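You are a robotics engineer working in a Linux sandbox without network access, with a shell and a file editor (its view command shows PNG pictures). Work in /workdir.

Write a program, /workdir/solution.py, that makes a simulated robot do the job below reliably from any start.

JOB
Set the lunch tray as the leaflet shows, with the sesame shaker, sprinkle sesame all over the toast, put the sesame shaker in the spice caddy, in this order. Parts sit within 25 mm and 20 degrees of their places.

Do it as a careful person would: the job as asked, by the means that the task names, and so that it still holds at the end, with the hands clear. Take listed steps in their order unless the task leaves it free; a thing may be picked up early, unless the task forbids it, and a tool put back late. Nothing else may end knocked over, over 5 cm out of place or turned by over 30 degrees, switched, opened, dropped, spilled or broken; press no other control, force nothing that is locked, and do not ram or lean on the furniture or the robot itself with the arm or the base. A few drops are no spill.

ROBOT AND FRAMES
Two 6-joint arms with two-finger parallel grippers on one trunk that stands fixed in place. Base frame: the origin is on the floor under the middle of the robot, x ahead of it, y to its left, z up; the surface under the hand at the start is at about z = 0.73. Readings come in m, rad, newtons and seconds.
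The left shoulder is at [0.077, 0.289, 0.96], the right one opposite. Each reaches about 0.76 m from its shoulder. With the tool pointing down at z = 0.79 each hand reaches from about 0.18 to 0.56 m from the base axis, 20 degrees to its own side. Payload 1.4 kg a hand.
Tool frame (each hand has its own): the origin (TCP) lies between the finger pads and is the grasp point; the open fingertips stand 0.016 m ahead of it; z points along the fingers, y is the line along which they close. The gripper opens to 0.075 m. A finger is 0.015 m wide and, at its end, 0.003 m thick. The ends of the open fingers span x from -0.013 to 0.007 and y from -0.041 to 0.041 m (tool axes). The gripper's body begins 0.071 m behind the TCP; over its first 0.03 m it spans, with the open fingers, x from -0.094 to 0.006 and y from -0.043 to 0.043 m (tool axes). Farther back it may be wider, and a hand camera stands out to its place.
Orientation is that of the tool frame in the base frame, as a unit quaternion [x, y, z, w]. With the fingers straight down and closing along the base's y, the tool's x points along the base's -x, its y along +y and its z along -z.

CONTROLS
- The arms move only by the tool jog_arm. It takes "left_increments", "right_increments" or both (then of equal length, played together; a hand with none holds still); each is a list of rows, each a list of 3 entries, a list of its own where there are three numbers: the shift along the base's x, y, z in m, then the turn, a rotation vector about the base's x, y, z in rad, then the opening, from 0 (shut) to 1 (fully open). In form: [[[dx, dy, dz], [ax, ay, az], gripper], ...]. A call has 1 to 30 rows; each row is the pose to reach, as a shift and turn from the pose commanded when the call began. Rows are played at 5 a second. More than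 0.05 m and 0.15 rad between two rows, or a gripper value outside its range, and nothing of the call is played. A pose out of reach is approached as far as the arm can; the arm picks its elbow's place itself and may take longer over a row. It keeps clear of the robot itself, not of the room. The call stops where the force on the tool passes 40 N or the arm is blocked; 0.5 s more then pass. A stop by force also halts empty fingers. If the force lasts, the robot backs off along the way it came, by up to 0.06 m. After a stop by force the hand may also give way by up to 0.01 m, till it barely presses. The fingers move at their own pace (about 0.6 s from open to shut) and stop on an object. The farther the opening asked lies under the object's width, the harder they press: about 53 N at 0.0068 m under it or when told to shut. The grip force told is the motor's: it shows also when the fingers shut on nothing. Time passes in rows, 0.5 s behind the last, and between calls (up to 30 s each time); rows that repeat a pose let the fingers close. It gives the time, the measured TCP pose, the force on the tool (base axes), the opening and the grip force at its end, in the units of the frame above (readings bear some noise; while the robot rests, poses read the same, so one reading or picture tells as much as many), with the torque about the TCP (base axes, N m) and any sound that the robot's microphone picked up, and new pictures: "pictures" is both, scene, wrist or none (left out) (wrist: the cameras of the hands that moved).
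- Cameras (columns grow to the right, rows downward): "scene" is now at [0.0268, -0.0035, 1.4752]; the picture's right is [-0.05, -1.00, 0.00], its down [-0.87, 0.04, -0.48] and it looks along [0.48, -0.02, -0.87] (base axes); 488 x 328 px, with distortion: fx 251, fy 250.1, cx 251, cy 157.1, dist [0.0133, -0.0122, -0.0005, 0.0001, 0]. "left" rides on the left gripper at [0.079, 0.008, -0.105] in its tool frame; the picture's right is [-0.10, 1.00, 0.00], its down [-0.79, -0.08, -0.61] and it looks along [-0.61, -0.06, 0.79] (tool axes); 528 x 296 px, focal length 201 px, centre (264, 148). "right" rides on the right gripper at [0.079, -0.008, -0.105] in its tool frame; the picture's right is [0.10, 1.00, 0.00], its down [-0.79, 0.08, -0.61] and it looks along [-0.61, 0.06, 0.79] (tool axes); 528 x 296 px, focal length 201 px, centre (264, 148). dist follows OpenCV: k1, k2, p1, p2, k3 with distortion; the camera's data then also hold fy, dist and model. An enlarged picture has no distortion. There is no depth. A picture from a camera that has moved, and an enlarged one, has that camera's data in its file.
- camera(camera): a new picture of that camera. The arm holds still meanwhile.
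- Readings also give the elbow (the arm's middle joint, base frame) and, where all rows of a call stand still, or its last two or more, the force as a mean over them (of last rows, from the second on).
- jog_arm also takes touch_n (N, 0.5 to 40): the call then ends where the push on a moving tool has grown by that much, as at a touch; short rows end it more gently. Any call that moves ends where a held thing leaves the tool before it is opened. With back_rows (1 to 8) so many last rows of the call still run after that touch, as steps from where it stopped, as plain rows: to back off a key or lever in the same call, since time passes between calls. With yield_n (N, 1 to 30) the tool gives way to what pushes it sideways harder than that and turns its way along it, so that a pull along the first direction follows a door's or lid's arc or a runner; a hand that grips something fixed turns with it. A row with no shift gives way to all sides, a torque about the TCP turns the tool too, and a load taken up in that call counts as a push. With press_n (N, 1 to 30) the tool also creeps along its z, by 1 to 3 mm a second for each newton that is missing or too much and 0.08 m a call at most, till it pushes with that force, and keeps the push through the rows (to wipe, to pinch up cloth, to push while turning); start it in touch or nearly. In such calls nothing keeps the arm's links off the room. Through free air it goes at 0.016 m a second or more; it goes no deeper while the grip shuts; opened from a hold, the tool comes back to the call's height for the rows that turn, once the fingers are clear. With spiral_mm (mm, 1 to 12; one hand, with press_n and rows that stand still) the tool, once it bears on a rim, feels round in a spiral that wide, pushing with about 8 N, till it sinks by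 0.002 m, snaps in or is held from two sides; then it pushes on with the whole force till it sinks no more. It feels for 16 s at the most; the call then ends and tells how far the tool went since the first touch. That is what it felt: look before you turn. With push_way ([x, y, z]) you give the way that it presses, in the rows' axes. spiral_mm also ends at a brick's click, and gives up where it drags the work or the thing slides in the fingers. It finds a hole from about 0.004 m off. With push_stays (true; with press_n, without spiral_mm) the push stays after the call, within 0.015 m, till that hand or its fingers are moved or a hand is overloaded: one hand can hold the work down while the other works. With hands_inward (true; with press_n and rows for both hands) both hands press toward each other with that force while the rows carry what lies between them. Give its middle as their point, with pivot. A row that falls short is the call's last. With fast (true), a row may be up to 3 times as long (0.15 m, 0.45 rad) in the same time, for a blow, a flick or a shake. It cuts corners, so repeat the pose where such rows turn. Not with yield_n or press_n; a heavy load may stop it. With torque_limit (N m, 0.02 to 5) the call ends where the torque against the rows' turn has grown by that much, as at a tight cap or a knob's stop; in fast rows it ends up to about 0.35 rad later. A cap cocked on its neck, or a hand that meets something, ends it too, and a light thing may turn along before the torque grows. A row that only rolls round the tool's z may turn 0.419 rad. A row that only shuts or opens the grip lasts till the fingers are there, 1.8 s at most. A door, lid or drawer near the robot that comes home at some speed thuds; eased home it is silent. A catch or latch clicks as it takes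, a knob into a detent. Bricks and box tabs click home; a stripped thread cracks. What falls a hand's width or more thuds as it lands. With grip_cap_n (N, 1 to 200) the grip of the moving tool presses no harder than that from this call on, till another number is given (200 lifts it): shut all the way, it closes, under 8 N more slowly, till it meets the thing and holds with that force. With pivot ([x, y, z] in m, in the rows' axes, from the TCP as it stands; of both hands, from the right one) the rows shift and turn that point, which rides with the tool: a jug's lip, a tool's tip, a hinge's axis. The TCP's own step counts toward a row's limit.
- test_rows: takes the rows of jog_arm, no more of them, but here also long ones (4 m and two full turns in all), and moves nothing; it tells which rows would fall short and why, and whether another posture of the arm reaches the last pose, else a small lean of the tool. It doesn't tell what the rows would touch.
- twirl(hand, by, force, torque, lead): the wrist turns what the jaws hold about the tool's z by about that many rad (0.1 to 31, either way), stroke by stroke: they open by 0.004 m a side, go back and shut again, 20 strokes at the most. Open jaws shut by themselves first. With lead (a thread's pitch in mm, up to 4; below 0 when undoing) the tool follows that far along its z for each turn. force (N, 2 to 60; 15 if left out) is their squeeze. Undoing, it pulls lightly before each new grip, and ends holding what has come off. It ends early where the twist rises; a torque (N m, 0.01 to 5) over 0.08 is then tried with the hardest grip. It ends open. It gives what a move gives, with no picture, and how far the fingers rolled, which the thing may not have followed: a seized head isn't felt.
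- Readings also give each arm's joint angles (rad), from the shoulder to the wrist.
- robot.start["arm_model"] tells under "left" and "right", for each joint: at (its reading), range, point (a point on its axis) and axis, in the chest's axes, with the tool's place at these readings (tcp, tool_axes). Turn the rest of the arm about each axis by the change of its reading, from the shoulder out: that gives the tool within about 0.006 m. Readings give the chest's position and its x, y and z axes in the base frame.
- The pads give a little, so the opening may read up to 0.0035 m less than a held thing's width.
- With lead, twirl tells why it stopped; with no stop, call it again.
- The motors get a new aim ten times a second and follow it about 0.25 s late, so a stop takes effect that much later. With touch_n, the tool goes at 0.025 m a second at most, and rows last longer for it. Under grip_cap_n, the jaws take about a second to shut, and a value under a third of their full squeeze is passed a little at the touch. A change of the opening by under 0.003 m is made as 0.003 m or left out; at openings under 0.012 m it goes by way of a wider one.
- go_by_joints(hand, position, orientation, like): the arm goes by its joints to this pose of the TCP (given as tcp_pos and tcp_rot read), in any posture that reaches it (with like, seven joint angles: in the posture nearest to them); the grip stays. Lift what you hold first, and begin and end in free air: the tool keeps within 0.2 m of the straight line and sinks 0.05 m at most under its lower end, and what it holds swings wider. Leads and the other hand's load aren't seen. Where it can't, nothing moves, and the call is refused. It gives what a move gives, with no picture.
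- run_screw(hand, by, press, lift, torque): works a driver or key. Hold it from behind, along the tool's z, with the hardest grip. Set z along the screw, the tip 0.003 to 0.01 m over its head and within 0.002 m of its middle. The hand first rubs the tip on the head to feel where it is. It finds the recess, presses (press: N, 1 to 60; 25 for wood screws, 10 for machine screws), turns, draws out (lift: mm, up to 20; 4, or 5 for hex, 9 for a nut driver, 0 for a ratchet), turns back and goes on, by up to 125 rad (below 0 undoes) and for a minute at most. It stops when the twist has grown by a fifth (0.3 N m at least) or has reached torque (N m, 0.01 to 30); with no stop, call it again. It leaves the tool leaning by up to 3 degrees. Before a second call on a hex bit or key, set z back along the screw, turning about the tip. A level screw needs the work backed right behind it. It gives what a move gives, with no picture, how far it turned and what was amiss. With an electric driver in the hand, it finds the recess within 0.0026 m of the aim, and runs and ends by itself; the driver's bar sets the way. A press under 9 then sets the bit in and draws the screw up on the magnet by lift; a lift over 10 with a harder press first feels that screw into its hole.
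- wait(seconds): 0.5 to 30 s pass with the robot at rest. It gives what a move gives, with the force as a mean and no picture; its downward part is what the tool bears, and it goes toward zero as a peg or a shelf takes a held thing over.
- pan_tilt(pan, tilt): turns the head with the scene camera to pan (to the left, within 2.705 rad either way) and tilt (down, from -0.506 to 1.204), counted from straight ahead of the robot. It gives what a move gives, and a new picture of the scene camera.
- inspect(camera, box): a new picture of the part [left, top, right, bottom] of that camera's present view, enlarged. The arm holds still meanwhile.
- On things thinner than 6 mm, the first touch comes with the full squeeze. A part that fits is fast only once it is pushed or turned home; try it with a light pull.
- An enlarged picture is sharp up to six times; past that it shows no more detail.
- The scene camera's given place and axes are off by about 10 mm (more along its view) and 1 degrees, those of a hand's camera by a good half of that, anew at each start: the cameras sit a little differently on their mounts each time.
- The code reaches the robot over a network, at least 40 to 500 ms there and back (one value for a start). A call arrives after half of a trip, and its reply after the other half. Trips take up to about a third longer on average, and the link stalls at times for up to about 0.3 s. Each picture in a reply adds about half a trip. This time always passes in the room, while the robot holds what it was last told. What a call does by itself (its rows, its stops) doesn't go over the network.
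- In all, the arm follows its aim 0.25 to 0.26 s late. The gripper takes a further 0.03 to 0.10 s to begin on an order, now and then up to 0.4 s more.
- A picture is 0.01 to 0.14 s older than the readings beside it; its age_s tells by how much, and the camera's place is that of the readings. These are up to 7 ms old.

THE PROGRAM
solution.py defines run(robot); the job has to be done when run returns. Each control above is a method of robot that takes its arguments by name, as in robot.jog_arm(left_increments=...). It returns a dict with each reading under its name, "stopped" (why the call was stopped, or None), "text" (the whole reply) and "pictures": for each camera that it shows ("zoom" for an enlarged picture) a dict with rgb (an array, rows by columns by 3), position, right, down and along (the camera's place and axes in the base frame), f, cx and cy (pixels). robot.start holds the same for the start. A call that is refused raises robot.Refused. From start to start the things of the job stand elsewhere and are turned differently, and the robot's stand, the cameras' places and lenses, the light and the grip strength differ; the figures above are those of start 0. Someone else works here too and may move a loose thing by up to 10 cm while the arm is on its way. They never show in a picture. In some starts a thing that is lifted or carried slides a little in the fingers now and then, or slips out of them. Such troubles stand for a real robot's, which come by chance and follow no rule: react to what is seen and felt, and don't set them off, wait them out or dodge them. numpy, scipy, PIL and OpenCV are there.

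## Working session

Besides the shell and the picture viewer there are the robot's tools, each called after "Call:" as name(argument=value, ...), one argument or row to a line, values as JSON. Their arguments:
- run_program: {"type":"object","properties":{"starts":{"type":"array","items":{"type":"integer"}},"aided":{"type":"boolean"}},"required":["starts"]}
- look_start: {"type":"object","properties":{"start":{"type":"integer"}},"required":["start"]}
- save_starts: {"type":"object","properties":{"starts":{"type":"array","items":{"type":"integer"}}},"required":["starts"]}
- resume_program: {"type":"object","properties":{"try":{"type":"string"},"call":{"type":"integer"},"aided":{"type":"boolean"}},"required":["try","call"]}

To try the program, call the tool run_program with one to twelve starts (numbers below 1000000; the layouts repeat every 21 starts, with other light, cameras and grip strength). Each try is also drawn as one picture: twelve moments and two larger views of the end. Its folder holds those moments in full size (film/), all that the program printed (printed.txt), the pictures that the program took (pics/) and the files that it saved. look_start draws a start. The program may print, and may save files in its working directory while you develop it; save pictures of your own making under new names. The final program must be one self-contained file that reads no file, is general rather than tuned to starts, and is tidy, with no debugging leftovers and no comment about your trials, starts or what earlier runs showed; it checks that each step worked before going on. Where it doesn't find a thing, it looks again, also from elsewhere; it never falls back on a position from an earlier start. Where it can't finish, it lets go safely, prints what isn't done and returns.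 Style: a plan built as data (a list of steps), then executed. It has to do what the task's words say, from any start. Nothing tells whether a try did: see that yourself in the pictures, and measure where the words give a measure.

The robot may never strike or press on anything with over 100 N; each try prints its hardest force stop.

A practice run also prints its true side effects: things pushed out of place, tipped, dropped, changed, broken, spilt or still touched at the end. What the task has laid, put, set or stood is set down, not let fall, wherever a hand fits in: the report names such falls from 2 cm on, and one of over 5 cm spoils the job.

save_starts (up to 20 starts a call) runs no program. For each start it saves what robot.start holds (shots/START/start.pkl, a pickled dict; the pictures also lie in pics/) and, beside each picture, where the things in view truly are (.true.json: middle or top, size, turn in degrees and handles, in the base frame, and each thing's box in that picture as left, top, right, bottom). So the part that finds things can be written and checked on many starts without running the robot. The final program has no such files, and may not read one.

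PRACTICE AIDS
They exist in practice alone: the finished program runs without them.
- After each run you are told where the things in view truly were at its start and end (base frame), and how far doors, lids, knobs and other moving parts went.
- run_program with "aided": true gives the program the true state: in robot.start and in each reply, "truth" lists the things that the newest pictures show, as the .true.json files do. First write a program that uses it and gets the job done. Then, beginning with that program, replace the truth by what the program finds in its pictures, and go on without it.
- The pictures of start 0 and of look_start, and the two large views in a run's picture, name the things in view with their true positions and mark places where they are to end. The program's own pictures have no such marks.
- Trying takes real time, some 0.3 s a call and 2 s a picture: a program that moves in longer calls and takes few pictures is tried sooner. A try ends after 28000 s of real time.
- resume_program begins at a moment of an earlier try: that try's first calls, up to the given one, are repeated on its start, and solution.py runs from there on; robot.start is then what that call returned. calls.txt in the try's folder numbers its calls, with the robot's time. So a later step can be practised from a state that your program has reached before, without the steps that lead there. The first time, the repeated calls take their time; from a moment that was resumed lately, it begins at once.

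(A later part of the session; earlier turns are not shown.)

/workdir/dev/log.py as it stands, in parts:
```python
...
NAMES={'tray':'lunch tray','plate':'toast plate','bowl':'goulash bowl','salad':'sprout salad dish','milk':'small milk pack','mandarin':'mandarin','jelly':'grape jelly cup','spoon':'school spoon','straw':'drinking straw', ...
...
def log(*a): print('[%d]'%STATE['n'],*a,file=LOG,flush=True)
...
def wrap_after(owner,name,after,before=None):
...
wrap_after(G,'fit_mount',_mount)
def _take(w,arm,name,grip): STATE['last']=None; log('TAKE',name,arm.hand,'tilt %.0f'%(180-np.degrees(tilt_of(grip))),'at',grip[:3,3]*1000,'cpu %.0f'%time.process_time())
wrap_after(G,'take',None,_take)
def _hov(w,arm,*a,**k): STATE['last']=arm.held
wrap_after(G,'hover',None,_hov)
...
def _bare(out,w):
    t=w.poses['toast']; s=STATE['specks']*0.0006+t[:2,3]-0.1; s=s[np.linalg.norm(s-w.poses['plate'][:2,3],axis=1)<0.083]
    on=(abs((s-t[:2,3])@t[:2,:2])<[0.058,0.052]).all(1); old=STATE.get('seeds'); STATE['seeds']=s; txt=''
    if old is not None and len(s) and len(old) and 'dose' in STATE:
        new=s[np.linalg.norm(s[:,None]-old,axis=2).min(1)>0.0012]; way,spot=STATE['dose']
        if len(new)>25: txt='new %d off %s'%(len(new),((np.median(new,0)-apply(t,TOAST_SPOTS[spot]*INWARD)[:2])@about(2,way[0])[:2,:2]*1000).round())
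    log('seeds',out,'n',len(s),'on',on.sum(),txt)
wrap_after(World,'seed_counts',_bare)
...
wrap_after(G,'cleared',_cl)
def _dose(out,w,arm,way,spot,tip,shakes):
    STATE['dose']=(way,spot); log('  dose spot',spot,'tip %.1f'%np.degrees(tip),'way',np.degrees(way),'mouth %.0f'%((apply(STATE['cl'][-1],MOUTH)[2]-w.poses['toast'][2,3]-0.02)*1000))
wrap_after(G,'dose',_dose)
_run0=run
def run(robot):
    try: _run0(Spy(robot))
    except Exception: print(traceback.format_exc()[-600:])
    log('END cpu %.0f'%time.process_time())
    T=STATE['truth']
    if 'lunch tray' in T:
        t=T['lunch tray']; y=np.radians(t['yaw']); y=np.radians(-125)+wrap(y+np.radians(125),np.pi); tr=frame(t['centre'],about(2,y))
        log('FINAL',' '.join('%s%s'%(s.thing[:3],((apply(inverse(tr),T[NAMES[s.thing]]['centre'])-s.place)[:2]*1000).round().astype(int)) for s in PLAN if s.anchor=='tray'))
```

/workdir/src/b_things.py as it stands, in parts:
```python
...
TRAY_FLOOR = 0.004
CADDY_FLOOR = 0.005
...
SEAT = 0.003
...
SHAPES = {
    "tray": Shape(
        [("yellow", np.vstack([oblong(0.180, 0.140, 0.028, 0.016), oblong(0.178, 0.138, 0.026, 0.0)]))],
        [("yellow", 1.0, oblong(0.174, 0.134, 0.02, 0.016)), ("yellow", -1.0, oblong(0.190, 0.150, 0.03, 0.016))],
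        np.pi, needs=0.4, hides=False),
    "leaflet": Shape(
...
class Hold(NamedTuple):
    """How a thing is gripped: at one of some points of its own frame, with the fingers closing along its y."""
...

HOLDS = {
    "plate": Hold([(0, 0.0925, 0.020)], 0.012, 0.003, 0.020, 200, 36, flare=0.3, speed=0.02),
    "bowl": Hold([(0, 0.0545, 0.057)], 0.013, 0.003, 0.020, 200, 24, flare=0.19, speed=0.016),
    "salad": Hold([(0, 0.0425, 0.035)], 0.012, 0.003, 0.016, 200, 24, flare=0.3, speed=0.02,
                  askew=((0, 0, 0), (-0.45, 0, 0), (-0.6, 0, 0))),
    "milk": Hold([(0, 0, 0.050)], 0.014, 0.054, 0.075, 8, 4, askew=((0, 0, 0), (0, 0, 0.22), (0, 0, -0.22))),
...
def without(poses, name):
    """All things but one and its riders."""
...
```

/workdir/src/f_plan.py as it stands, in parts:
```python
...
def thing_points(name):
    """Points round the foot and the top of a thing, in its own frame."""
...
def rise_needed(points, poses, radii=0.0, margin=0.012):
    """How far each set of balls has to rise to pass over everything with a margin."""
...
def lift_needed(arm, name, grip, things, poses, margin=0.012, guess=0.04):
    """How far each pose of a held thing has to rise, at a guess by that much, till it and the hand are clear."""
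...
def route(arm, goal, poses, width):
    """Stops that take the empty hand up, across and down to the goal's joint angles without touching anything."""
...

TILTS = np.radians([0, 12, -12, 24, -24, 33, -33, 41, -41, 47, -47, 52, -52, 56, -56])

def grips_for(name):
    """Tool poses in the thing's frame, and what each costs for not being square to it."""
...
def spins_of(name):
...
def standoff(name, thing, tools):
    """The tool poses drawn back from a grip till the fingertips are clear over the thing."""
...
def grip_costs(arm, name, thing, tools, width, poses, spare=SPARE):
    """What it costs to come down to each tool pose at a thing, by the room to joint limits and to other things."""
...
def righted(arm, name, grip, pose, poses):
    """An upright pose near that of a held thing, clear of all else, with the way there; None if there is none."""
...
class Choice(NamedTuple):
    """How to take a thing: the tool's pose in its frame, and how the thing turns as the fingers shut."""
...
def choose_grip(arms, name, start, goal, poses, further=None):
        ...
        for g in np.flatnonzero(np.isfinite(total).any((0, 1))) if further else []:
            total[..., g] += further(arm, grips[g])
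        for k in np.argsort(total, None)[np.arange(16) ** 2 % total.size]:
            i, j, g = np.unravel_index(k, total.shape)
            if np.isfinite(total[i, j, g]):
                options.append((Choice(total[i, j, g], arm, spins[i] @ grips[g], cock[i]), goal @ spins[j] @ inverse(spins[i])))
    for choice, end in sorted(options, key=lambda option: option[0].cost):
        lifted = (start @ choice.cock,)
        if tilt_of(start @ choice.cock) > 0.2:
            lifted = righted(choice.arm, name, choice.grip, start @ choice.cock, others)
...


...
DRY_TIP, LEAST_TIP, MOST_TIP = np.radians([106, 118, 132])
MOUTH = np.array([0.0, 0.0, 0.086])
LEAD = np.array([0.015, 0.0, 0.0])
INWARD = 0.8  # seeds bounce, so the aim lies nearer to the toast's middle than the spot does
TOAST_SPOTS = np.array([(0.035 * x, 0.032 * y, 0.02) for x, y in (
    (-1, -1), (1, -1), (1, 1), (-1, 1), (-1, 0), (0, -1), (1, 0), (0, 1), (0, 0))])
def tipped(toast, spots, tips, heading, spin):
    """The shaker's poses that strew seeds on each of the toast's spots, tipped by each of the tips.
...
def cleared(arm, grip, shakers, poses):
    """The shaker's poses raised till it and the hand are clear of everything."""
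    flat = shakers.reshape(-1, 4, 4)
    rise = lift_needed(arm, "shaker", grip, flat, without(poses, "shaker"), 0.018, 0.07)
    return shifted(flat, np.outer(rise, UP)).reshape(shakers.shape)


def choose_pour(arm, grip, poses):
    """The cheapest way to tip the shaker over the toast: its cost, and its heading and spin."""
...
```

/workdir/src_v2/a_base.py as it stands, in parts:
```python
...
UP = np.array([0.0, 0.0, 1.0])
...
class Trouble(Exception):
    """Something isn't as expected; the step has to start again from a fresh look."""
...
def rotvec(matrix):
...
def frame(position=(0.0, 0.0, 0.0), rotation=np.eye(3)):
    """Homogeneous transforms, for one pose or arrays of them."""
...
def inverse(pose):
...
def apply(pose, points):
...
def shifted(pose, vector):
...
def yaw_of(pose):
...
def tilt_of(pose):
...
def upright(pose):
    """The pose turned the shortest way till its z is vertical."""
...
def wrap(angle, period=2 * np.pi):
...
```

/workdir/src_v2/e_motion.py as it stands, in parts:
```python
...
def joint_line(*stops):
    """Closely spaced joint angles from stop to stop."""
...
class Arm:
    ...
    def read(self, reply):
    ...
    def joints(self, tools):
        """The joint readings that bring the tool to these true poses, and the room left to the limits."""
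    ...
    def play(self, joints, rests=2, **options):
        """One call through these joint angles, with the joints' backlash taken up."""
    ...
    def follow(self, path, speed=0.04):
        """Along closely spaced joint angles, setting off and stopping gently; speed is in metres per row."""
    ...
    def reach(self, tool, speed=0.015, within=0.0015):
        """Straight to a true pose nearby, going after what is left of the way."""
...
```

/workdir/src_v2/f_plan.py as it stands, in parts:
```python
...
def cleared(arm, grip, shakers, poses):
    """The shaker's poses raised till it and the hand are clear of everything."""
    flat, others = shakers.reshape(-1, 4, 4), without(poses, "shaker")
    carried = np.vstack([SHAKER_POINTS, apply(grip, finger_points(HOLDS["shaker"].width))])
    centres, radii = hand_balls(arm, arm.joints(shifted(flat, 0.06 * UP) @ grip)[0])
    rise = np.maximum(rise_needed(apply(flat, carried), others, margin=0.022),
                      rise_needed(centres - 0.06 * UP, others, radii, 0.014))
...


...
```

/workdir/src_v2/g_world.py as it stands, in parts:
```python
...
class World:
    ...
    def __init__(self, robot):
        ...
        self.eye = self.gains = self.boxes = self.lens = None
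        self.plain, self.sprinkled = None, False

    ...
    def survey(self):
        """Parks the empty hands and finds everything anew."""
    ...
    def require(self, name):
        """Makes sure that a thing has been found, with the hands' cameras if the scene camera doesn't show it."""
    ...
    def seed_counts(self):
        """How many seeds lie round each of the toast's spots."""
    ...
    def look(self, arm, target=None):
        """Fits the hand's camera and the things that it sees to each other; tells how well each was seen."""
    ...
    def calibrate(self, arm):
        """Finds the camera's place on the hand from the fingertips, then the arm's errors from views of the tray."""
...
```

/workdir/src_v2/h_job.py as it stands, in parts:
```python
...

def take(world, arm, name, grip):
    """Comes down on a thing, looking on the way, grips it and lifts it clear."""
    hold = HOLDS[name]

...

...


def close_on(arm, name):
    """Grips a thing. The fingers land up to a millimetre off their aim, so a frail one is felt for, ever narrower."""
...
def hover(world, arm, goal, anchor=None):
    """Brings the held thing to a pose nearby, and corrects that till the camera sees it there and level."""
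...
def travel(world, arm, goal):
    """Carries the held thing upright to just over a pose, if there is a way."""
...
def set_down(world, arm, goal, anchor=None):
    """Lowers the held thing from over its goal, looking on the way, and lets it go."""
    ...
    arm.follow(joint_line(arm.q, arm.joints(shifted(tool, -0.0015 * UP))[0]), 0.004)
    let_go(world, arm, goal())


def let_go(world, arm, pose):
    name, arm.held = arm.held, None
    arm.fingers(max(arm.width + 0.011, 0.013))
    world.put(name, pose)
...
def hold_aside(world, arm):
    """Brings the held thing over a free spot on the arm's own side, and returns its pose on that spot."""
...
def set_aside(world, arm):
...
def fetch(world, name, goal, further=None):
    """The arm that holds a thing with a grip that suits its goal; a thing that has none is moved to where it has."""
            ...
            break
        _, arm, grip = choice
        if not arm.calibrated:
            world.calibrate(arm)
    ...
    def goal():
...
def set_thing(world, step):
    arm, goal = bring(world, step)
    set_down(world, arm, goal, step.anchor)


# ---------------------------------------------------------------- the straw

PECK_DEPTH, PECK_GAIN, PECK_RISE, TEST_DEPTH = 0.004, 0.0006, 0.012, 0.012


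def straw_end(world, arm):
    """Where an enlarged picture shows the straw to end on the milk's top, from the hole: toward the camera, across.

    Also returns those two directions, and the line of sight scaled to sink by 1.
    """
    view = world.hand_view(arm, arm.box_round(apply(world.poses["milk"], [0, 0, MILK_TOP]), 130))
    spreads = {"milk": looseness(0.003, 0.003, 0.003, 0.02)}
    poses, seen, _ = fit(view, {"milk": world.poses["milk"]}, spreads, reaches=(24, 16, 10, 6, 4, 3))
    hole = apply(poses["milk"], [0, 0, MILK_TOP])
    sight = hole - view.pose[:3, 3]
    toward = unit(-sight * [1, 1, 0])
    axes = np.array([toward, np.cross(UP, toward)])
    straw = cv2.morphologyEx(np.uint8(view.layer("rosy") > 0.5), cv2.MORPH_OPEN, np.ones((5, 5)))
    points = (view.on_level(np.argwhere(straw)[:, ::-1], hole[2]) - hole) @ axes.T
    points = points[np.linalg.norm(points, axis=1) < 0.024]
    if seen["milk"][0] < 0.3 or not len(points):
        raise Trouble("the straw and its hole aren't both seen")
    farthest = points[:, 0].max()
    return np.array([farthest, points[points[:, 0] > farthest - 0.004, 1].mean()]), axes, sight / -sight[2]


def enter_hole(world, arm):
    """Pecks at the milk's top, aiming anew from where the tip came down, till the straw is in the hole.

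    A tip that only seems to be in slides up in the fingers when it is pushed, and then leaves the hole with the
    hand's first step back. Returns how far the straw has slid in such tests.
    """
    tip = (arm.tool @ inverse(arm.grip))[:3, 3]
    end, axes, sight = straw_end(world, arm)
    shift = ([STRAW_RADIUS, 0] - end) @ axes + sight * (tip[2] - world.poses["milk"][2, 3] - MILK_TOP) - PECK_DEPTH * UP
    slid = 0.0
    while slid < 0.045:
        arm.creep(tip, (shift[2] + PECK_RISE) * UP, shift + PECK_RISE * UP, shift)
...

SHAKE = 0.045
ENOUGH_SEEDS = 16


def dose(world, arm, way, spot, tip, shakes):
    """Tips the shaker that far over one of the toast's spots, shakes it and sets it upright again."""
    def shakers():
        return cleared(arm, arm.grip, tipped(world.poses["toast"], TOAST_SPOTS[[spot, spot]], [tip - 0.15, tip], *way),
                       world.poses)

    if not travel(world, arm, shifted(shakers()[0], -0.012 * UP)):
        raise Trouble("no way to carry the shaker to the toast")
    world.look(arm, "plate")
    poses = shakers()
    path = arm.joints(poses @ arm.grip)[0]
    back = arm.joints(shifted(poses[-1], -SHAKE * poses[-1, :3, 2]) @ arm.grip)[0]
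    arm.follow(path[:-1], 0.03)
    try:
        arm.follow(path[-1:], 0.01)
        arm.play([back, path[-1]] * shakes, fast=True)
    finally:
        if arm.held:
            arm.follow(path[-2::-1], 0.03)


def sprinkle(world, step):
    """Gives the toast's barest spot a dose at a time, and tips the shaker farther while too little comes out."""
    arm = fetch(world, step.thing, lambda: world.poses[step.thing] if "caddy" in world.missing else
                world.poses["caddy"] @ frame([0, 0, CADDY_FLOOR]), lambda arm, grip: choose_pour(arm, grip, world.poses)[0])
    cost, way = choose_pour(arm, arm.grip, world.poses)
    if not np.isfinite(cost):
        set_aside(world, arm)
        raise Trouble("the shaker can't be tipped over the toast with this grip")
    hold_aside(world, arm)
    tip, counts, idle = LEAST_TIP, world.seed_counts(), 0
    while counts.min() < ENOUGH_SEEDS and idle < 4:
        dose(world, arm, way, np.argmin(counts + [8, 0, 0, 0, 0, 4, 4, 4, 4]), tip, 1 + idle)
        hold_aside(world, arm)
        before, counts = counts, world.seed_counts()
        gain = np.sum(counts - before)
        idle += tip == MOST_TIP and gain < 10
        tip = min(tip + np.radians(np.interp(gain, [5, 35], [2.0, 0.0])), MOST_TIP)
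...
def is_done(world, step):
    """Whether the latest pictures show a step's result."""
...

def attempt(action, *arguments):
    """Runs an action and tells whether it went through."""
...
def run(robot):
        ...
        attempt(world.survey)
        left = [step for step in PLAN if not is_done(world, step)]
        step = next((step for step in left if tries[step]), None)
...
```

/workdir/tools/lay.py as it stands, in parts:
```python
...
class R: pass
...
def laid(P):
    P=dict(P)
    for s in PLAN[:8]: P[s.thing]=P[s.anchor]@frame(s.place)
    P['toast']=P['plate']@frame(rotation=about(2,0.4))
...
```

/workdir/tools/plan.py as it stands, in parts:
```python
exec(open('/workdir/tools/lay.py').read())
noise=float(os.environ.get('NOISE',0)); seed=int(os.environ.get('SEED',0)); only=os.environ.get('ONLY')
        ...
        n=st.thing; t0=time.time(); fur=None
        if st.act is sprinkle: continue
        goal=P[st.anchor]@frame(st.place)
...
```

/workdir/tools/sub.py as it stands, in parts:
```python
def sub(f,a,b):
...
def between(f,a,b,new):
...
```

```bash
cd /workdir && cp -r src src_v3 && cat tools/sub.py && python3 - <<'E'
exec(open('/workdir/tools/sub.py').read())
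J='/workdir/src/h_job.py'
between(J,'def take(world, arm, name, grip):','def close_on(','''def grasp(world, name, choice):
    """Comes down on a thing, looking on the way, and grips it."""
    arm, opening = choice.arm, HOLDS[name].opening

    def tool():
        return world.poses[name] @ choice.cock @ choice.grip

    def over():
        return standoff(name, world.poses[name], tool())

    stops = route(arm, arm.joints(over())[0], world.poses, opening)
    arm.opening = opening
    arm.follow(joint_line(*stops[:-1]))
    world.look(arm, name)
    arm.reach(over(), 0.03, 0.003)
    world.look(arm, name)
    arm.reach(over(), within=0.002)
    arm.reach(tool())
    close_on(arm, name)


def take(world, name, choice):
    """Grips a thing, lifts it clear and brings it upright."""
    grasp(world, name, choice)
    arm, start, others = choice.arm, world.poses[name] @ choice.cock, without(world.poses, name)
    arm.held, arm.grip = name, inverse(start) @ arm.tool
    world.taken.add(name)
    rise = rise_needed(apply(start, thing_points(name))[None], others)[0]
    hover(world, arm, lambda: shifted(start, max(rise, 0.012) * UP))
    if tilt_of(start) > ASKEW:
        level = righted(arm, name, arm.grip, world.poses[name], others)
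        if level:
            arm.follow(level[1], 0.02)
            hover(world, arm, lambda: level[0])


''')
sub(J,'''    let_go(world, arm, goal())


def let_go(world, arm, pose):
    name, arm.held = arm.held, None
''','''    let_go(world, arm, name, goal())


def let_go(world, arm, name, pose):
    arm.held = None
''')
sub(J,'''        _, arm, grip = choice
        if not arm.calibrated:''','''        arm = choice.arm
        if not arm.calibrated:''')
sub(J,"        take(world, arm, name, grip)\n","        take(world, name, choice)\n")
sub(J,'''    set_down(world, arm, goal, step.anchor)

''','''    set_down(world, arm, goal, step.anchor)


def stands(world, step):
    """Whether the latest pictures show a thing at its place."""
    if world.missing & {step.thing, step.anchor} or any(arm.held == step.thing for arm in world.arms):
        return False
    off = inverse(world.poses[step.anchor] @ frame(step.place)) @ world.poses[step.thing]
    period = SHAPES[step.thing].period
    return np.linalg.norm(off[:2, 3]) < 0.017 and (not period or abs(wrap(yaw_of(off), period)) < np.radians(13))


# ---------------------------------------------------------------- room at the tray's near edge

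NEAREST_PLACE = 0.225


def lack_of_room(world, step):
    """How much farther from the robot a place on the tray has to lie for a hand to fit in there."""
    return NEAREST_PLACE - apply(inverse(world.poses["robot"]) @ world.poses["tray"], step.place)[0]


def has_room(world, step):
    return "tray" in world.poses and lack_of_room(world, step) < 0.02


def slide_tray(world, step):
    """Pinches the tray's rim and drags it a little away from the robot."""
    tray, shift = world.poses["tray"], np.array([min(lack_of_room(world, step), 0.04), 0.0, 0.0])
    grips, costs = grips_for("tray")
    choices = [Choice(cost, arm, spin @ grip, frame()) for arm, spin in product(world.arms, spins_of("tray"))
               for grip, cost in zip(grips, costs + grip_costs(
                   arm, "tray", tray, tray @ spin @ grips, HOLDS["tray"].opening, without(world.poses, "tray")))]
    choice = min(choices, key=lambda choice: choice.cost + 2 * (not choice.arm.calibrated))
    if not np.isfinite(choice.cost):
        raise Trouble("no grip for the tray")
    if not choice.arm.calibrated:
        world.calibrate(choice.arm)
    grasp(world, "tray", choice)
    try:
        choice.arm.reach(shifted(choice.arm.tool, shift), 0.005, 0.006)
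    finally:
        let_go(world, choice.arm, "tray", shifted(world.poses["tray"], shift))

''')
sub(J,"    let_go(world, arm, goal())\n\n\n# ---------------------------------------------------------------- the sesame","    let_go(world, arm, \"straw\", goal())\n\n\n# ---------------------------------------------------------------- the sesame")
between(J,'SHAKE = 0.045','def attempt(','''ENOUGH_SEEDS = 16


def dose(world, arm, way, spots, tips):
    """Tips the shaker over the toast, shakes it once over each spot at that spot's tip, and sets it upright again."""
    shakers = tipped(world.poses["toast"], TOAST_SPOTS[[spots[0], *spots]], [DRY_TIP, *tips], *way)
    shakers = cleared(arm, arm.grip, shakers, world.poses)
    level = righted(arm, "shaker", arm.grip, shakers[0], without(world.poses, "shaker"))
    if not (level and travel(world, arm, shifted(level[0], -0.012 * UP))):
        raise Trouble("no way to carry the shaker to the toast")
    world.look(arm, "plate")
    arm.follow(level[1][::-1], 0.03)
    try:
        for shaker in shakers[1:]:
            back, forth = arm.joints(np.array([shaker @ SHAKE, shaker]) @ arm.grip)[0]
            arm.follow(joint_line(arm.q, forth), 0.015)
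            arm.play([back, forth], fast=True)
    finally:
        if arm.held:
            arm.follow(joint_line(arm.q, *level[1]), 0.03)


def sprinkle(world, step):
    """Doses the toast's barest spots, and tips the shaker ever farther as it empties or while nothing comes out."""
    def stowed():
        return world.poses["shaker"] if "caddy" in world.missing else world.poses["caddy"] @ frame(CADDY_FLOOR * UP)

    arm = fetch(world, "shaker", stowed, lambda arm, grip: choose_pour(arm, grip, world.poses)[0])
    cost, way = choose_pour(arm, arm.grip, world.poses)
    if not np.isfinite(cost):
        set_aside(world, arm)
        raise Trouble("the shaker can't be tipped over the toast with this grip")
    hold_aside(world, arm)
    counts, idle, rate = world.seed_counts(), 0, 1.3
    while counts.min() < ENOUGH_SEEDS and idle < 3:
        spots = np.argsort(counts, kind="stable")[:min(np.sum(counts < ENOUGH_SEEDS), 4)]
        tips = np.minimum(world.tip + np.radians(rate) * np.arange(len(spots) + 1), MOST_TIP)
        dose(world, arm, way, np.sort(spots), tips[:-1])
        world.tip = tips[-1]
        hold_aside(world, arm)
        before, counts = counts, world.seed_counts()
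        gain = np.sum(counts - before) / len(spots)
        idle += tips[0] == MOST_TIP and gain < 8
        rate = np.interp(gain, [25, 60], [1.3, 0.5])
    world.sprinkled = counts.min() >= ENOUGH_SEEDS / 3


def is_sprinkled(world, step):
    return world.sprinkled


# ---------------------------------------------------------------- the job

class Step(NamedTuple):
    """What is done with a thing, how the result is checked, and its place in the frame of an anchor."""
    act: Callable
    is_done: Callable
    thing: str
    anchor: str
    place: tuple = (0.0, 0.0, 0.0)


# The tray's x points to the leaflet's right, its y to the leaflet's top.
PLAN = [
    Step(set_thing, stands, "plate", "tray", (-0.072, -0.031, TRAY_FLOOR)),
    Step(set_thing, stands, "bowl", "tray", (0.106, -0.025, TRAY_FLOOR)),
    Step(set_thing, stands, "salad", "tray", (0.025, 0.082, TRAY_FLOOR)),
    Step(set_thing, stands, "milk", "tray", (0.135, 0.089, TRAY_FLOOR)),
    Step(stick_in, stands, "straw", "milk", (0.0, 0.0, SEAT)),
    Step(set_thing, stands, "mandarin", "tray", (-0.134, 0.097, TRAY_FLOOR)),
    Step(set_thing, stands, "jelly", "tray", (-0.062, 0.099, TRAY_FLOOR)),
    Step(slide_tray, has_room, "tray", "robot", (0.086, -0.107, TRAY_FLOOR)),
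    Step(set_thing, stands, "spoon", "tray", (0.086, -0.107, TRAY_FLOOR)),
    Step(sprinkle, is_sprinkled, "shaker", "toast"),
    Step(set_thing, stands, "shaker", "caddy", (0.0, 0.0, CADDY_FLOOR)),
]
TRIES = 6


def work(world, step):
    for arm in world.arms:
        if arm.held not in (None, step.thing):
            set_aside(world, arm)
            world.survey()
    world.require(step.anchor)
    if not any(arm.held for arm in world.arms):
        world.require(step.thing)
    if not step.is_done(world, step):
        step.act(world, step)


''')
sub(J,"if not is_done(world, step)]","if not step.is_done(world, step)]")
P='/workdir/src/f_plan.py'
sub(P,"if tilt_of(start @ choice.cock) > 0.2:","if tilt_of(start @ choice.cock) > ASKEW:")
sub(P,"TILTS = np.radians([0, 12","ASKEW = 0.2  # a held thing that is tilted by more has to be righted before it is carried\nTILTS = np.radians([0, 12")
sub(P,"LEAD = np.array","SHAKE = frame([0.0, 0.0, -0.045])\nLEAD = np.array")
sub(P,'''    flat = shakers.reshape(-1, 4, 4)
    rise = lift_needed(arm, "shaker", grip, flat, without(poses, "shaker"), 0.018, 0.07)
    return shifted(flat, np.outer(rise, UP)).reshape(shakers.shape)''','''    flat, others = shakers.reshape(-1, 4, 4), without(poses, "shaker")
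    rise = np.maximum(*[lift_needed(arm, "shaker", grip, flat @ stroke, others, margin, 0.07)
                        for stroke, margin in ((frame(), 0.018), (SHAKE, 0.012))])
    return shifted(flat, np.outer(rise, UP)).reshape(shakers.shape)''')
sub(P,'''raised till it and the hand are clear of everything."""''','''raised till it and the hand are clear of everything, at both ends of a shake."""''')
B='/workdir/src/b_things.py'
sub(B,'''HOLDS = {
''','''HOLDS = {
    "tray": Hold([(x, 0.1375, 0.016) for x in np.array([0, -1, 1, -2, 2, -3, 3]) * 0.015], 0.008, 0.004, 0.018, 200, 2,
                 flare=0.12),
''')
sub(B,"askew=((0, 0, 0), (-0.45, 0, 0), (-0.6, 0, 0)))","askew=((0, 0, 0), (-0.45, 0, 0), (-0.6, 0, 0), (-0.75, 0, 0)))")
sub('/workdir/src/g_world.py',"self.plain, self.sprinkled = None, False","self.plain, self.tip, self.sprinkled = None, LEAST_TIP, False")
L='/workdir/dev/log.py'
between(L,'def _take(','def _hov(','''def _take(w,name,c): STATE['last']=None; log('TAKE',name,c.arm.hand,'tilt %.0f'%(180-np.degrees(tilt_of(c.grip))),'at',c.grip[:3,3]*1000,'cock',rotvec(c.cock[:3,:3]).round(2).tolist(),'cost %.1f'%c.cost,'cpu %.0f'%time.process_time())
wrap_after(G,'grasp',None,_take)
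''')
between(L,"    if old is not None and len(s)","    log('seeds'","")
between(L,"def _dose(","_run0=run",'''def _dose(out,w,arm,way,spots,tips):
    log('  dose spots',spots,'tips',np.degrees(tips),'way',np.degrees(way),'mouth',((apply(STATE['cl'][1:],[MOUTH])[:,0,2]-w.poses['toast'][2,3]-0.02)*1000).round())
wrap_after(G,'dose',_dose)
''')
sub(L,"for s in PLAN if s.anchor=='tray'","for s in PLAN if s.anchor=='tray' and NAMES[s.thing] in T")
sub('/workdir/tools/plan.py',"if st.act is sprinkle: continue","""if st.act is slide_tray:
            w=R(); w.poses=P
            if not has_room(w,st):
                d=min(lack_of_room(w,st),0.04); s+=' SLIDE%.0f'%(d*1000)
                for k in ['tray','toast']+[x.thing for x in PLAN[:7]]: P[k]=shifted(P[k],[d,0,0])
        if st.act in (sprinkle,slide_tray): continue""")
sub('/workdir/tools/lay.py',"for s in PLAN[:8]: P[s.thing]","for s in PLAN[:7]+PLAN[8:9]: P[s.thing]")
E
tools/build.sh dev/log.py; (python3 tools/plan.py 5 6 0 1 & python3 tools/plan.py 3 18 12; wait)
```

```text
def sub(f,a,b):
    f='/workdir/'+f; s=open(f).read(); assert s.count(a)>=1,(f,a); open(f,'w').write(s.replace(a,b))
def between(f,a,b,new):
    f='/workdir/'+f; s=open(f).read(); i=s.index(a); j=s.index(b,i+1) if b else len(s); open(f,'w').write(s[:i]+new+s[j:])
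1858 solution.py
3  pla:l0.6/17 bow:r0.3/10 sal:r0.3/17 mil:r0.6/32 str:r1.1/24 man:r0.7/32 jel:r0.5/24 spo:REL(0.36,-0.16) sha:l4.1/56
18  pla:l0.5/17 bow:r0.3/10 sal:l0.5/20 mil:r6.1/32* str:r1.0/24 man:REL(0.38,-0.16) jel:REL(0.34,-0.16) spo:r1.5/6 sha:l4.0/56
12  pla:l0.6/17 bow:r0.2/10 sal:r0.3/17 mil:r0.6/32 str:r1.3/32 man:REL(0.28,-0.10) jel:r1.7/41 spo:r1.5/6 sha:l4.4/56
5  pla:l1.2/17 bow:r0.4/10 sal:r0.3/17 mil:r0.2/0 str:r0.8/11 man:r1.3/32 jel:r1.4/24 spo:NONE[32s] sha:l4.2/56
6  pla:l0.5/17 bow:r0.2/10 sal:NONE mil:r0.5/32 str:r1.3/32 man:REL(0.28,-0.08) jel:REL(0.28,-0.06) spo:r2.5/29 sha:l4.0/56
0  pla:l0.6/17 bow:r0.2/10 sal:r0.5/17 mil:r0.5/0 str:r1.0/24 man:r1.9/32 jel:r1.2/32 spo:r1.5/6 sha:l4.2/56
1  pla:l0.5/17 bow:r0.2/10 sal:r0.3/17 mil:r0.4/0 str:r1.3/32 man:r1.0/32 jel:r1.0/24 spo:r1.5/6 sha:l4.1/56Traceback (most recent call last):
  File "<stdin>", line 3, in <module>
  File "<string>", line 4, in between
FileNotFoundError: [Errno 2] No such file or directory: '/workdir//workdir/src/h_job.py'
```

```bash
cd /workdir && sed -i "s#f='/workdir/'+f;#f=f if f[0]=='/' else '/workdir/'+f;#" tools/sub.py && ls -t /tmp/bash_jobs.$UID/ | head -3; ls /tmp/bash_jobs.$UID/$(ls -t /tmp/bash_jobs.$UID/ | sed -n 2p)
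```

```text
5d0dc9be7045
5d0dc9be7045
```

```bash
cd /workdir && cat > /tmp/ed1.py <<'E'
exec(open('/workdir/tools/sub.py').read())
J='/workdir/src/h_job.py'
between(J,'def take(world, arm, name, grip):','def close_on(','''def grasp(world, name, choice):
    """Comes down on a thing, looking on the way, and grips it."""
    arm, opening = choice.arm, HOLDS[name].opening

    def tool():
        return world.poses[name] @ choice.cock @ choice.grip

    def over():
        return standoff(name, world.poses[name], tool())

    stops = route(arm, arm.joints(over())[0], world.poses, opening)
    arm.opening = opening
    arm.follow(joint_line(*stops[:-1]))
    world.look(arm, name)
    arm.reach(over(), 0.03, 0.003)
    world.look(arm, name)
    arm.reach(over(), within=0.002)
    arm.reach(tool())
    close_on(arm, name)


def take(world, name, choice):
    """Grips a thing, lifts it clear and brings it upright."""
    grasp(world, name, choice)
    arm, start, others = choice.arm, world.poses[name] @ choice.cock, without(world.poses, name)
    arm.held, arm.grip = name, inverse(start) @ arm.tool
    world.taken.add(name)
    rise = rise_needed(apply(start, thing_points(name))[None], others)[0]
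    hover(world, arm, lambda: shifted(start, max(rise, 0.012) * UP))
    if tilt_of(start) > ASKEW:
        level = righted(arm, name, arm.grip, world.poses[name], others)
        if level:
            arm.follow(level[1], 0.02)
            hover(world, arm, lambda: level[0])


''')
sub(J,'''    let_go(world, arm, goal())


def let_go(world, arm, pose):
    name, arm.held = arm.held, None
''','''    let_go(world, arm, name, goal())


def let_go(world, arm, name, pose):
    arm.held = None
''')
sub(J,'''        _, arm, grip = choice
        if not arm.calibrated:''','''        arm = choice.arm
        if not arm.calibrated:''')
sub(J,"        take(world, arm, name, grip)\n","        take(world, name, choice)\n")
sub(J,'''    set_down(world, arm, goal, step.anchor)

''','''    set_down(world, arm, goal, step.anchor)


def stands(world, step):
    """Whether the latest pictures show a thing at its place."""
    if world.missing & {step.thing, step.anchor} or any(arm.held == step.thing for arm in world.arms):
        return False
    off = inverse(world.poses[step.anchor] @ frame(step.place)) @ world.poses[step.thing]
    period = SHAPES[step.thing].period
    return np.linalg.norm(off[:2, 3]) < 0.017 and (not period or abs(wrap(yaw_of(off), period)) < np.radians(13))


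# ---------------------------------------------------------------- room at the tray's near edge

NEAREST_PLACE = 0.225


def lack_of_room(world, step):
    """How much farther from the robot a place on the tray has to lie for a hand to fit in there."""
    return NEAREST_PLACE - apply(inverse(world.poses["robot"]) @ world.poses["tray"], step.place)[0]


def has_room(world, step):
    return "tray" in world.poses and lack_of_room(world, step) < 0.02


def slide_tray(world, step):
    """Pinches the tray's rim and drags it a little away from the robot."""
    tray, shift = world.poses["tray"], np.array([min(lack_of_room(world, step), 0.04), 0.0, 0.0])
    grips, costs = grips_for("tray")
    choices = [Choice(cost, arm, spin @ grip, frame()) for arm, spin in product(world.arms, spins_of("tray"))
               for grip, cost in zip(grips, costs + grip_costs(
                   arm, "tray", tray, tray @ spin @ grips, HOLDS["tray"].opening, without(world.poses, "tray")))]
    choice = min(choices, key=lambda choice: choice.cost + 2 * (not choice.arm.calibrated))
    if not np.isfinite(choice.cost):
        raise Trouble("no grip for the tray")
    if not choice.arm.calibrated:
        world.calibrate(choice.arm)
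    grasp(world, "tray", choice)
    try:
        choice.arm.reach(shifted(choice.arm.tool, shift), 0.005, 0.006)
    finally:
        let_go(world, choice.arm, "tray", shifted(world.poses["tray"], shift))

''')
sub(J,"    let_go(world, arm, goal())\n\n\n# ---------------------------------------------------------------- the sesame","    let_go(world, arm, \"straw\", goal())\n\n\n# ---------------------------------------------------------------- the sesame")
between(J,'SHAKE = 0.045','def attempt(','''ENOUGH_SEEDS = 16


def dose(world, arm, way, spots, tips):
    """Tips the shaker over the toast, shakes it once over each spot at that spot's tip, and sets it upright again."""
    shakers = tipped(world.poses["toast"], TOAST_SPOTS[[spots[0], *spots]], [DRY_TIP, *tips], *way)
    shakers = cleared(arm, arm.grip, shakers, world.poses)
    level = righted(arm, "shaker", arm.grip, shakers[0], without(world.poses, "shaker"))
    if not (level and travel(world, arm, shifted(level[0], -0.012 * UP))):
        raise Trouble("no way to carry the shaker to the toast")
    world.look(arm, "plate")
    arm.follow(level[1][::-1], 0.03)
    try:
        for shaker in shakers[1:]:
            back, forth = arm.joints(np.array([shaker @ SHAKE, shaker]) @ arm.grip)[0]
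            arm.follow(joint_line(arm.q, forth), 0.015)
            arm.play([back, forth], fast=True)
    finally:
        if arm.held:
            arm.follow(joint_line(arm.q, *level[1]), 0.03)


def sprinkle(world, step):
    """Doses the toast's barest spots, and tips the shaker ever farther as it empties or while nothing comes out."""
    def stowed():
        return world.poses["shaker"] if "caddy" in world.missing else world.poses["caddy"] @ frame(CADDY_FLOOR * UP)

    arm = fetch(world, "shaker", stowed, lambda arm, grip: choose_pour(arm, grip, world.poses)[0])
    cost, way = choose_pour(arm, arm.grip, world.poses)
    if not np.isfinite(cost):
        set_aside(world, arm)
        raise Trouble("the shaker can't be tipped over the toast with this grip")
    hold_aside(world, arm)
    counts, idle, rate = world.seed_counts(), 0, 1.3
    while counts.min() < ENOUGH_SEEDS and idle < 3:
        spots = np.argsort(counts, kind="stable")[:min(np.sum(counts < ENOUGH_SEEDS), 4)]
        tips = np.minimum(world.tip + np.radians(rate) * np.arange(len(spots) + 1), MOST_TIP)
        dose(world, arm, way, np.sort(spots), tips[:-1])
        world.tip = tips[-1]
        hold_aside(world, arm)
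        before, counts = counts, world.seed_counts()
        gain = np.sum(counts - before) / len(spots)
        idle += tips[0] == MOST_TIP and gain < 8
        rate = np.interp(gain, [25, 60], [1.3, 0.5])
    world.sprinkled = counts.min() >= ENOUGH_SEEDS / 3


def is_sprinkled(world, step):
    return world.sprinkled


# ---------------------------------------------------------------- the job

class Step(NamedTuple):
    """What is done with a thing, how the result is checked, and its place in the frame of an anchor."""
    act: Callable
    is_done: Callable
    thing: str
    anchor: str
    place: tuple = (0.0, 0.0, 0.0)


# The tray's x points to the leaflet's right, its y to the leaflet's top.
PLAN = [
    Step(set_thing, stands, "plate", "tray", (-0.072, -0.031, TRAY_FLOOR)),
    Step(set_thing, stands, "bowl", "tray", (0.106, -0.025, TRAY_FLOOR)),
    Step(set_thing, stands, "salad", "tray", (0.025, 0.082, TRAY_FLOOR)),
    Step(set_thing, stands, "milk", "tray", (0.135, 0.089, TRAY_FLOOR)),
    Step(stick_in, stands, "straw", "milk", (0.0, 0.0, SEAT)),
    Step(set_thing, stands, "mandarin", "tray", (-0.134, 0.097, TRAY_FLOOR)),
    Step(set_thing, stands, "jelly", "tray", (-0.062, 0.099, TRAY_FLOOR)),
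    Step(slide_tray, has_room, "tray", "robot", (0.086, -0.107, TRAY_FLOOR)),
    Step(set_thing, stands, "spoon", "tray", (0.086, -0.107, TRAY_FLOOR)),
    Step(sprinkle, is_sprinkled, "shaker", "toast"),
    Step(set_thing, stands, "shaker", "caddy", (0.0, 0.0, CADDY_FLOOR)),
]
TRIES = 6


def work(world, step):
    for arm in world.arms:
        if arm.held not in (None, step.thing):
            set_aside(world, arm)
            world.survey()
    world.require(step.anchor)
    if not any(arm.held for arm in world.arms):
        world.require(step.thing)
    if not step.is_done(world, step):
        step.act(world, step)


''')
sub(J,"if not is_done(world, step)]","if not step.is_done(world, step)]")
P='/workdir/src/f_plan.py'
sub(P,"if tilt_of(start @ choice.cock) > 0.2:","if tilt_of(start @ choice.cock) > ASKEW:")
sub(P,"TILTS = np.radians([0, 12","ASKEW = 0.2  # a held thing that is tilted by more has to be righted before it is carried\nTILTS = np.radians([0, 12")
sub(P,"LEAD = np.array","SHAKE = frame([0.0, 0.0, -0.045])\nLEAD = np.array")
sub(P,'''    flat = shakers.reshape(-1, 4, 4)
    rise = lift_needed(arm, "shaker", grip, flat, without(poses, "shaker"), 0.018, 0.07)
    return shifted(flat, np.outer(rise, UP)).reshape(shakers.shape)''','''    flat, others = shakers.reshape(-1, 4, 4), without(poses, "shaker")
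    rise = np.maximum(*[lift_needed(arm, "shaker", grip, flat @ stroke, others, margin, 0.07)
                        for stroke, margin in ((frame(), 0.018), (SHAKE, 0.012))])
    return shifted(flat, np.outer(rise, UP)).reshape(shakers.shape)''')
sub(P,'''raised till it and the hand are clear of everything."""''','''raised till it and the hand are clear of everything, at both ends of a shake."""''')
B='/workdir/src/b_things.py'
sub(B,'''HOLDS = {
''','''HOLDS = {
    "tray": Hold([(x, 0.1375, 0.016) for x in np.array([0, -1, 1, -2, 2, -3, 3]) * 0.015], 0.008, 0.004, 0.018, 200, 2,
                 flare=0.12),
''')
sub(B,"askew=((0, 0, 0), (-0.45, 0, 0), (-0.6, 0, 0)))","askew=((0, 0, 0), (-0.45, 0, 0), (-0.6, 0, 0), (-0.75, 0, 0)))")
sub('/workdir/src/g_world.py',"self.plain, self.sprinkled = None, False","self.plain, self.tip, self.sprinkled = None, LEAST_TIP, False")
L='/workdir/dev/log.py'
between(L,'def _take(','def _hov(','''def _take(w,name,c): STATE['last']=None; log('TAKE',name,c.arm.hand,'tilt %.0f'%(180-np.degrees(tilt_of(c.grip))),'at',c.grip[:3,3]*1000,'cock',rotvec(c.cock[:3,:3]).round(2).tolist(),'cost %.1f'%c.cost,'cpu %.0f'%time.process_time())
wrap_after(G,'grasp',None,_take)
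''')
between(L,"    if old is not None and len(s)","    log('seeds'","")
between(L,"def _dose(","_run0=run",'''def _dose(out,w,arm,way,spots,tips):
    log('  dose spots',spots,'tips',np.degrees(tips),'way',np.degrees(way),'mouth',((apply(STATE['cl'][1:],[MOUTH])[:,0,2]-w.poses['toast'][2,3]-0.02)*1000).round())
wrap_after(G,'dose',_dose)
''')
sub(L,"for s in PLAN if s.anchor=='tray'","for s in PLAN if s.anchor=='tray' and NAMES[s.thing] in T")
sub('/workdir/tools/plan.py',"if st.act is sprinkle: continue","""if st.act is slide_tray:
            w=R(); w.poses=P
            if not has_room(w,st):
                d=min(lack_of_room(w,st),0.04); s+=' SLIDE%.0f'%(d*1000)
                for k in ['tray','toast']+[x.thing for x in PLAN[:7]]: P[k]=shifted(P[k],[d,0,0])
        if st.act in (sprinkle,slide_tray): continue""")
sub('/workdir/tools/lay.py',"for s in PLAN[:8]: P[s.thing]","for s in PLAN[:7]+PLAN[8:9]: P[s.thing]")
E
python3 /tmp/ed1.py && tools/build.sh dev/log.py && (python3 tools/plan.py 5 6 & python3 tools/plan.py 3 19; wait)
```

```text
1914 solution.py
5  pla:l1.2/17 bow:r0.4/10 sal:r0.3/17 mil:r0.2/0 str:r0.8/11 man:r1.3/32 jel:r1.4/24 SLIDE40 spo:r2.7/24 sha:l4.1/56
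6  pla:l0.5/17 bow:r0.2/10 sal:r18.0/20* mil:r0.5/32 str:r1.3/32 man:REL(0.28,-0.08) jel:REL(0.28,-0.06) spo:r2.5/29 sha:l4.0/56
3  pla:l0.6/17 bow:r0.3/10 sal:r0.3/17 mil:r0.6/32 str:r1.1/24 man:r0.7/32 jel:r0.5/24 spo:REL(0.36,-0.16) sha:l4.1/56
19  pla:l0.6/17 bow:r0.2/10 sal:r0.4/17 mil:r0.5/0 str:r0.6/11 man:r1.3/24 jel:r0.7/24 spo:r1.7/6 sha:l4.2/56
```

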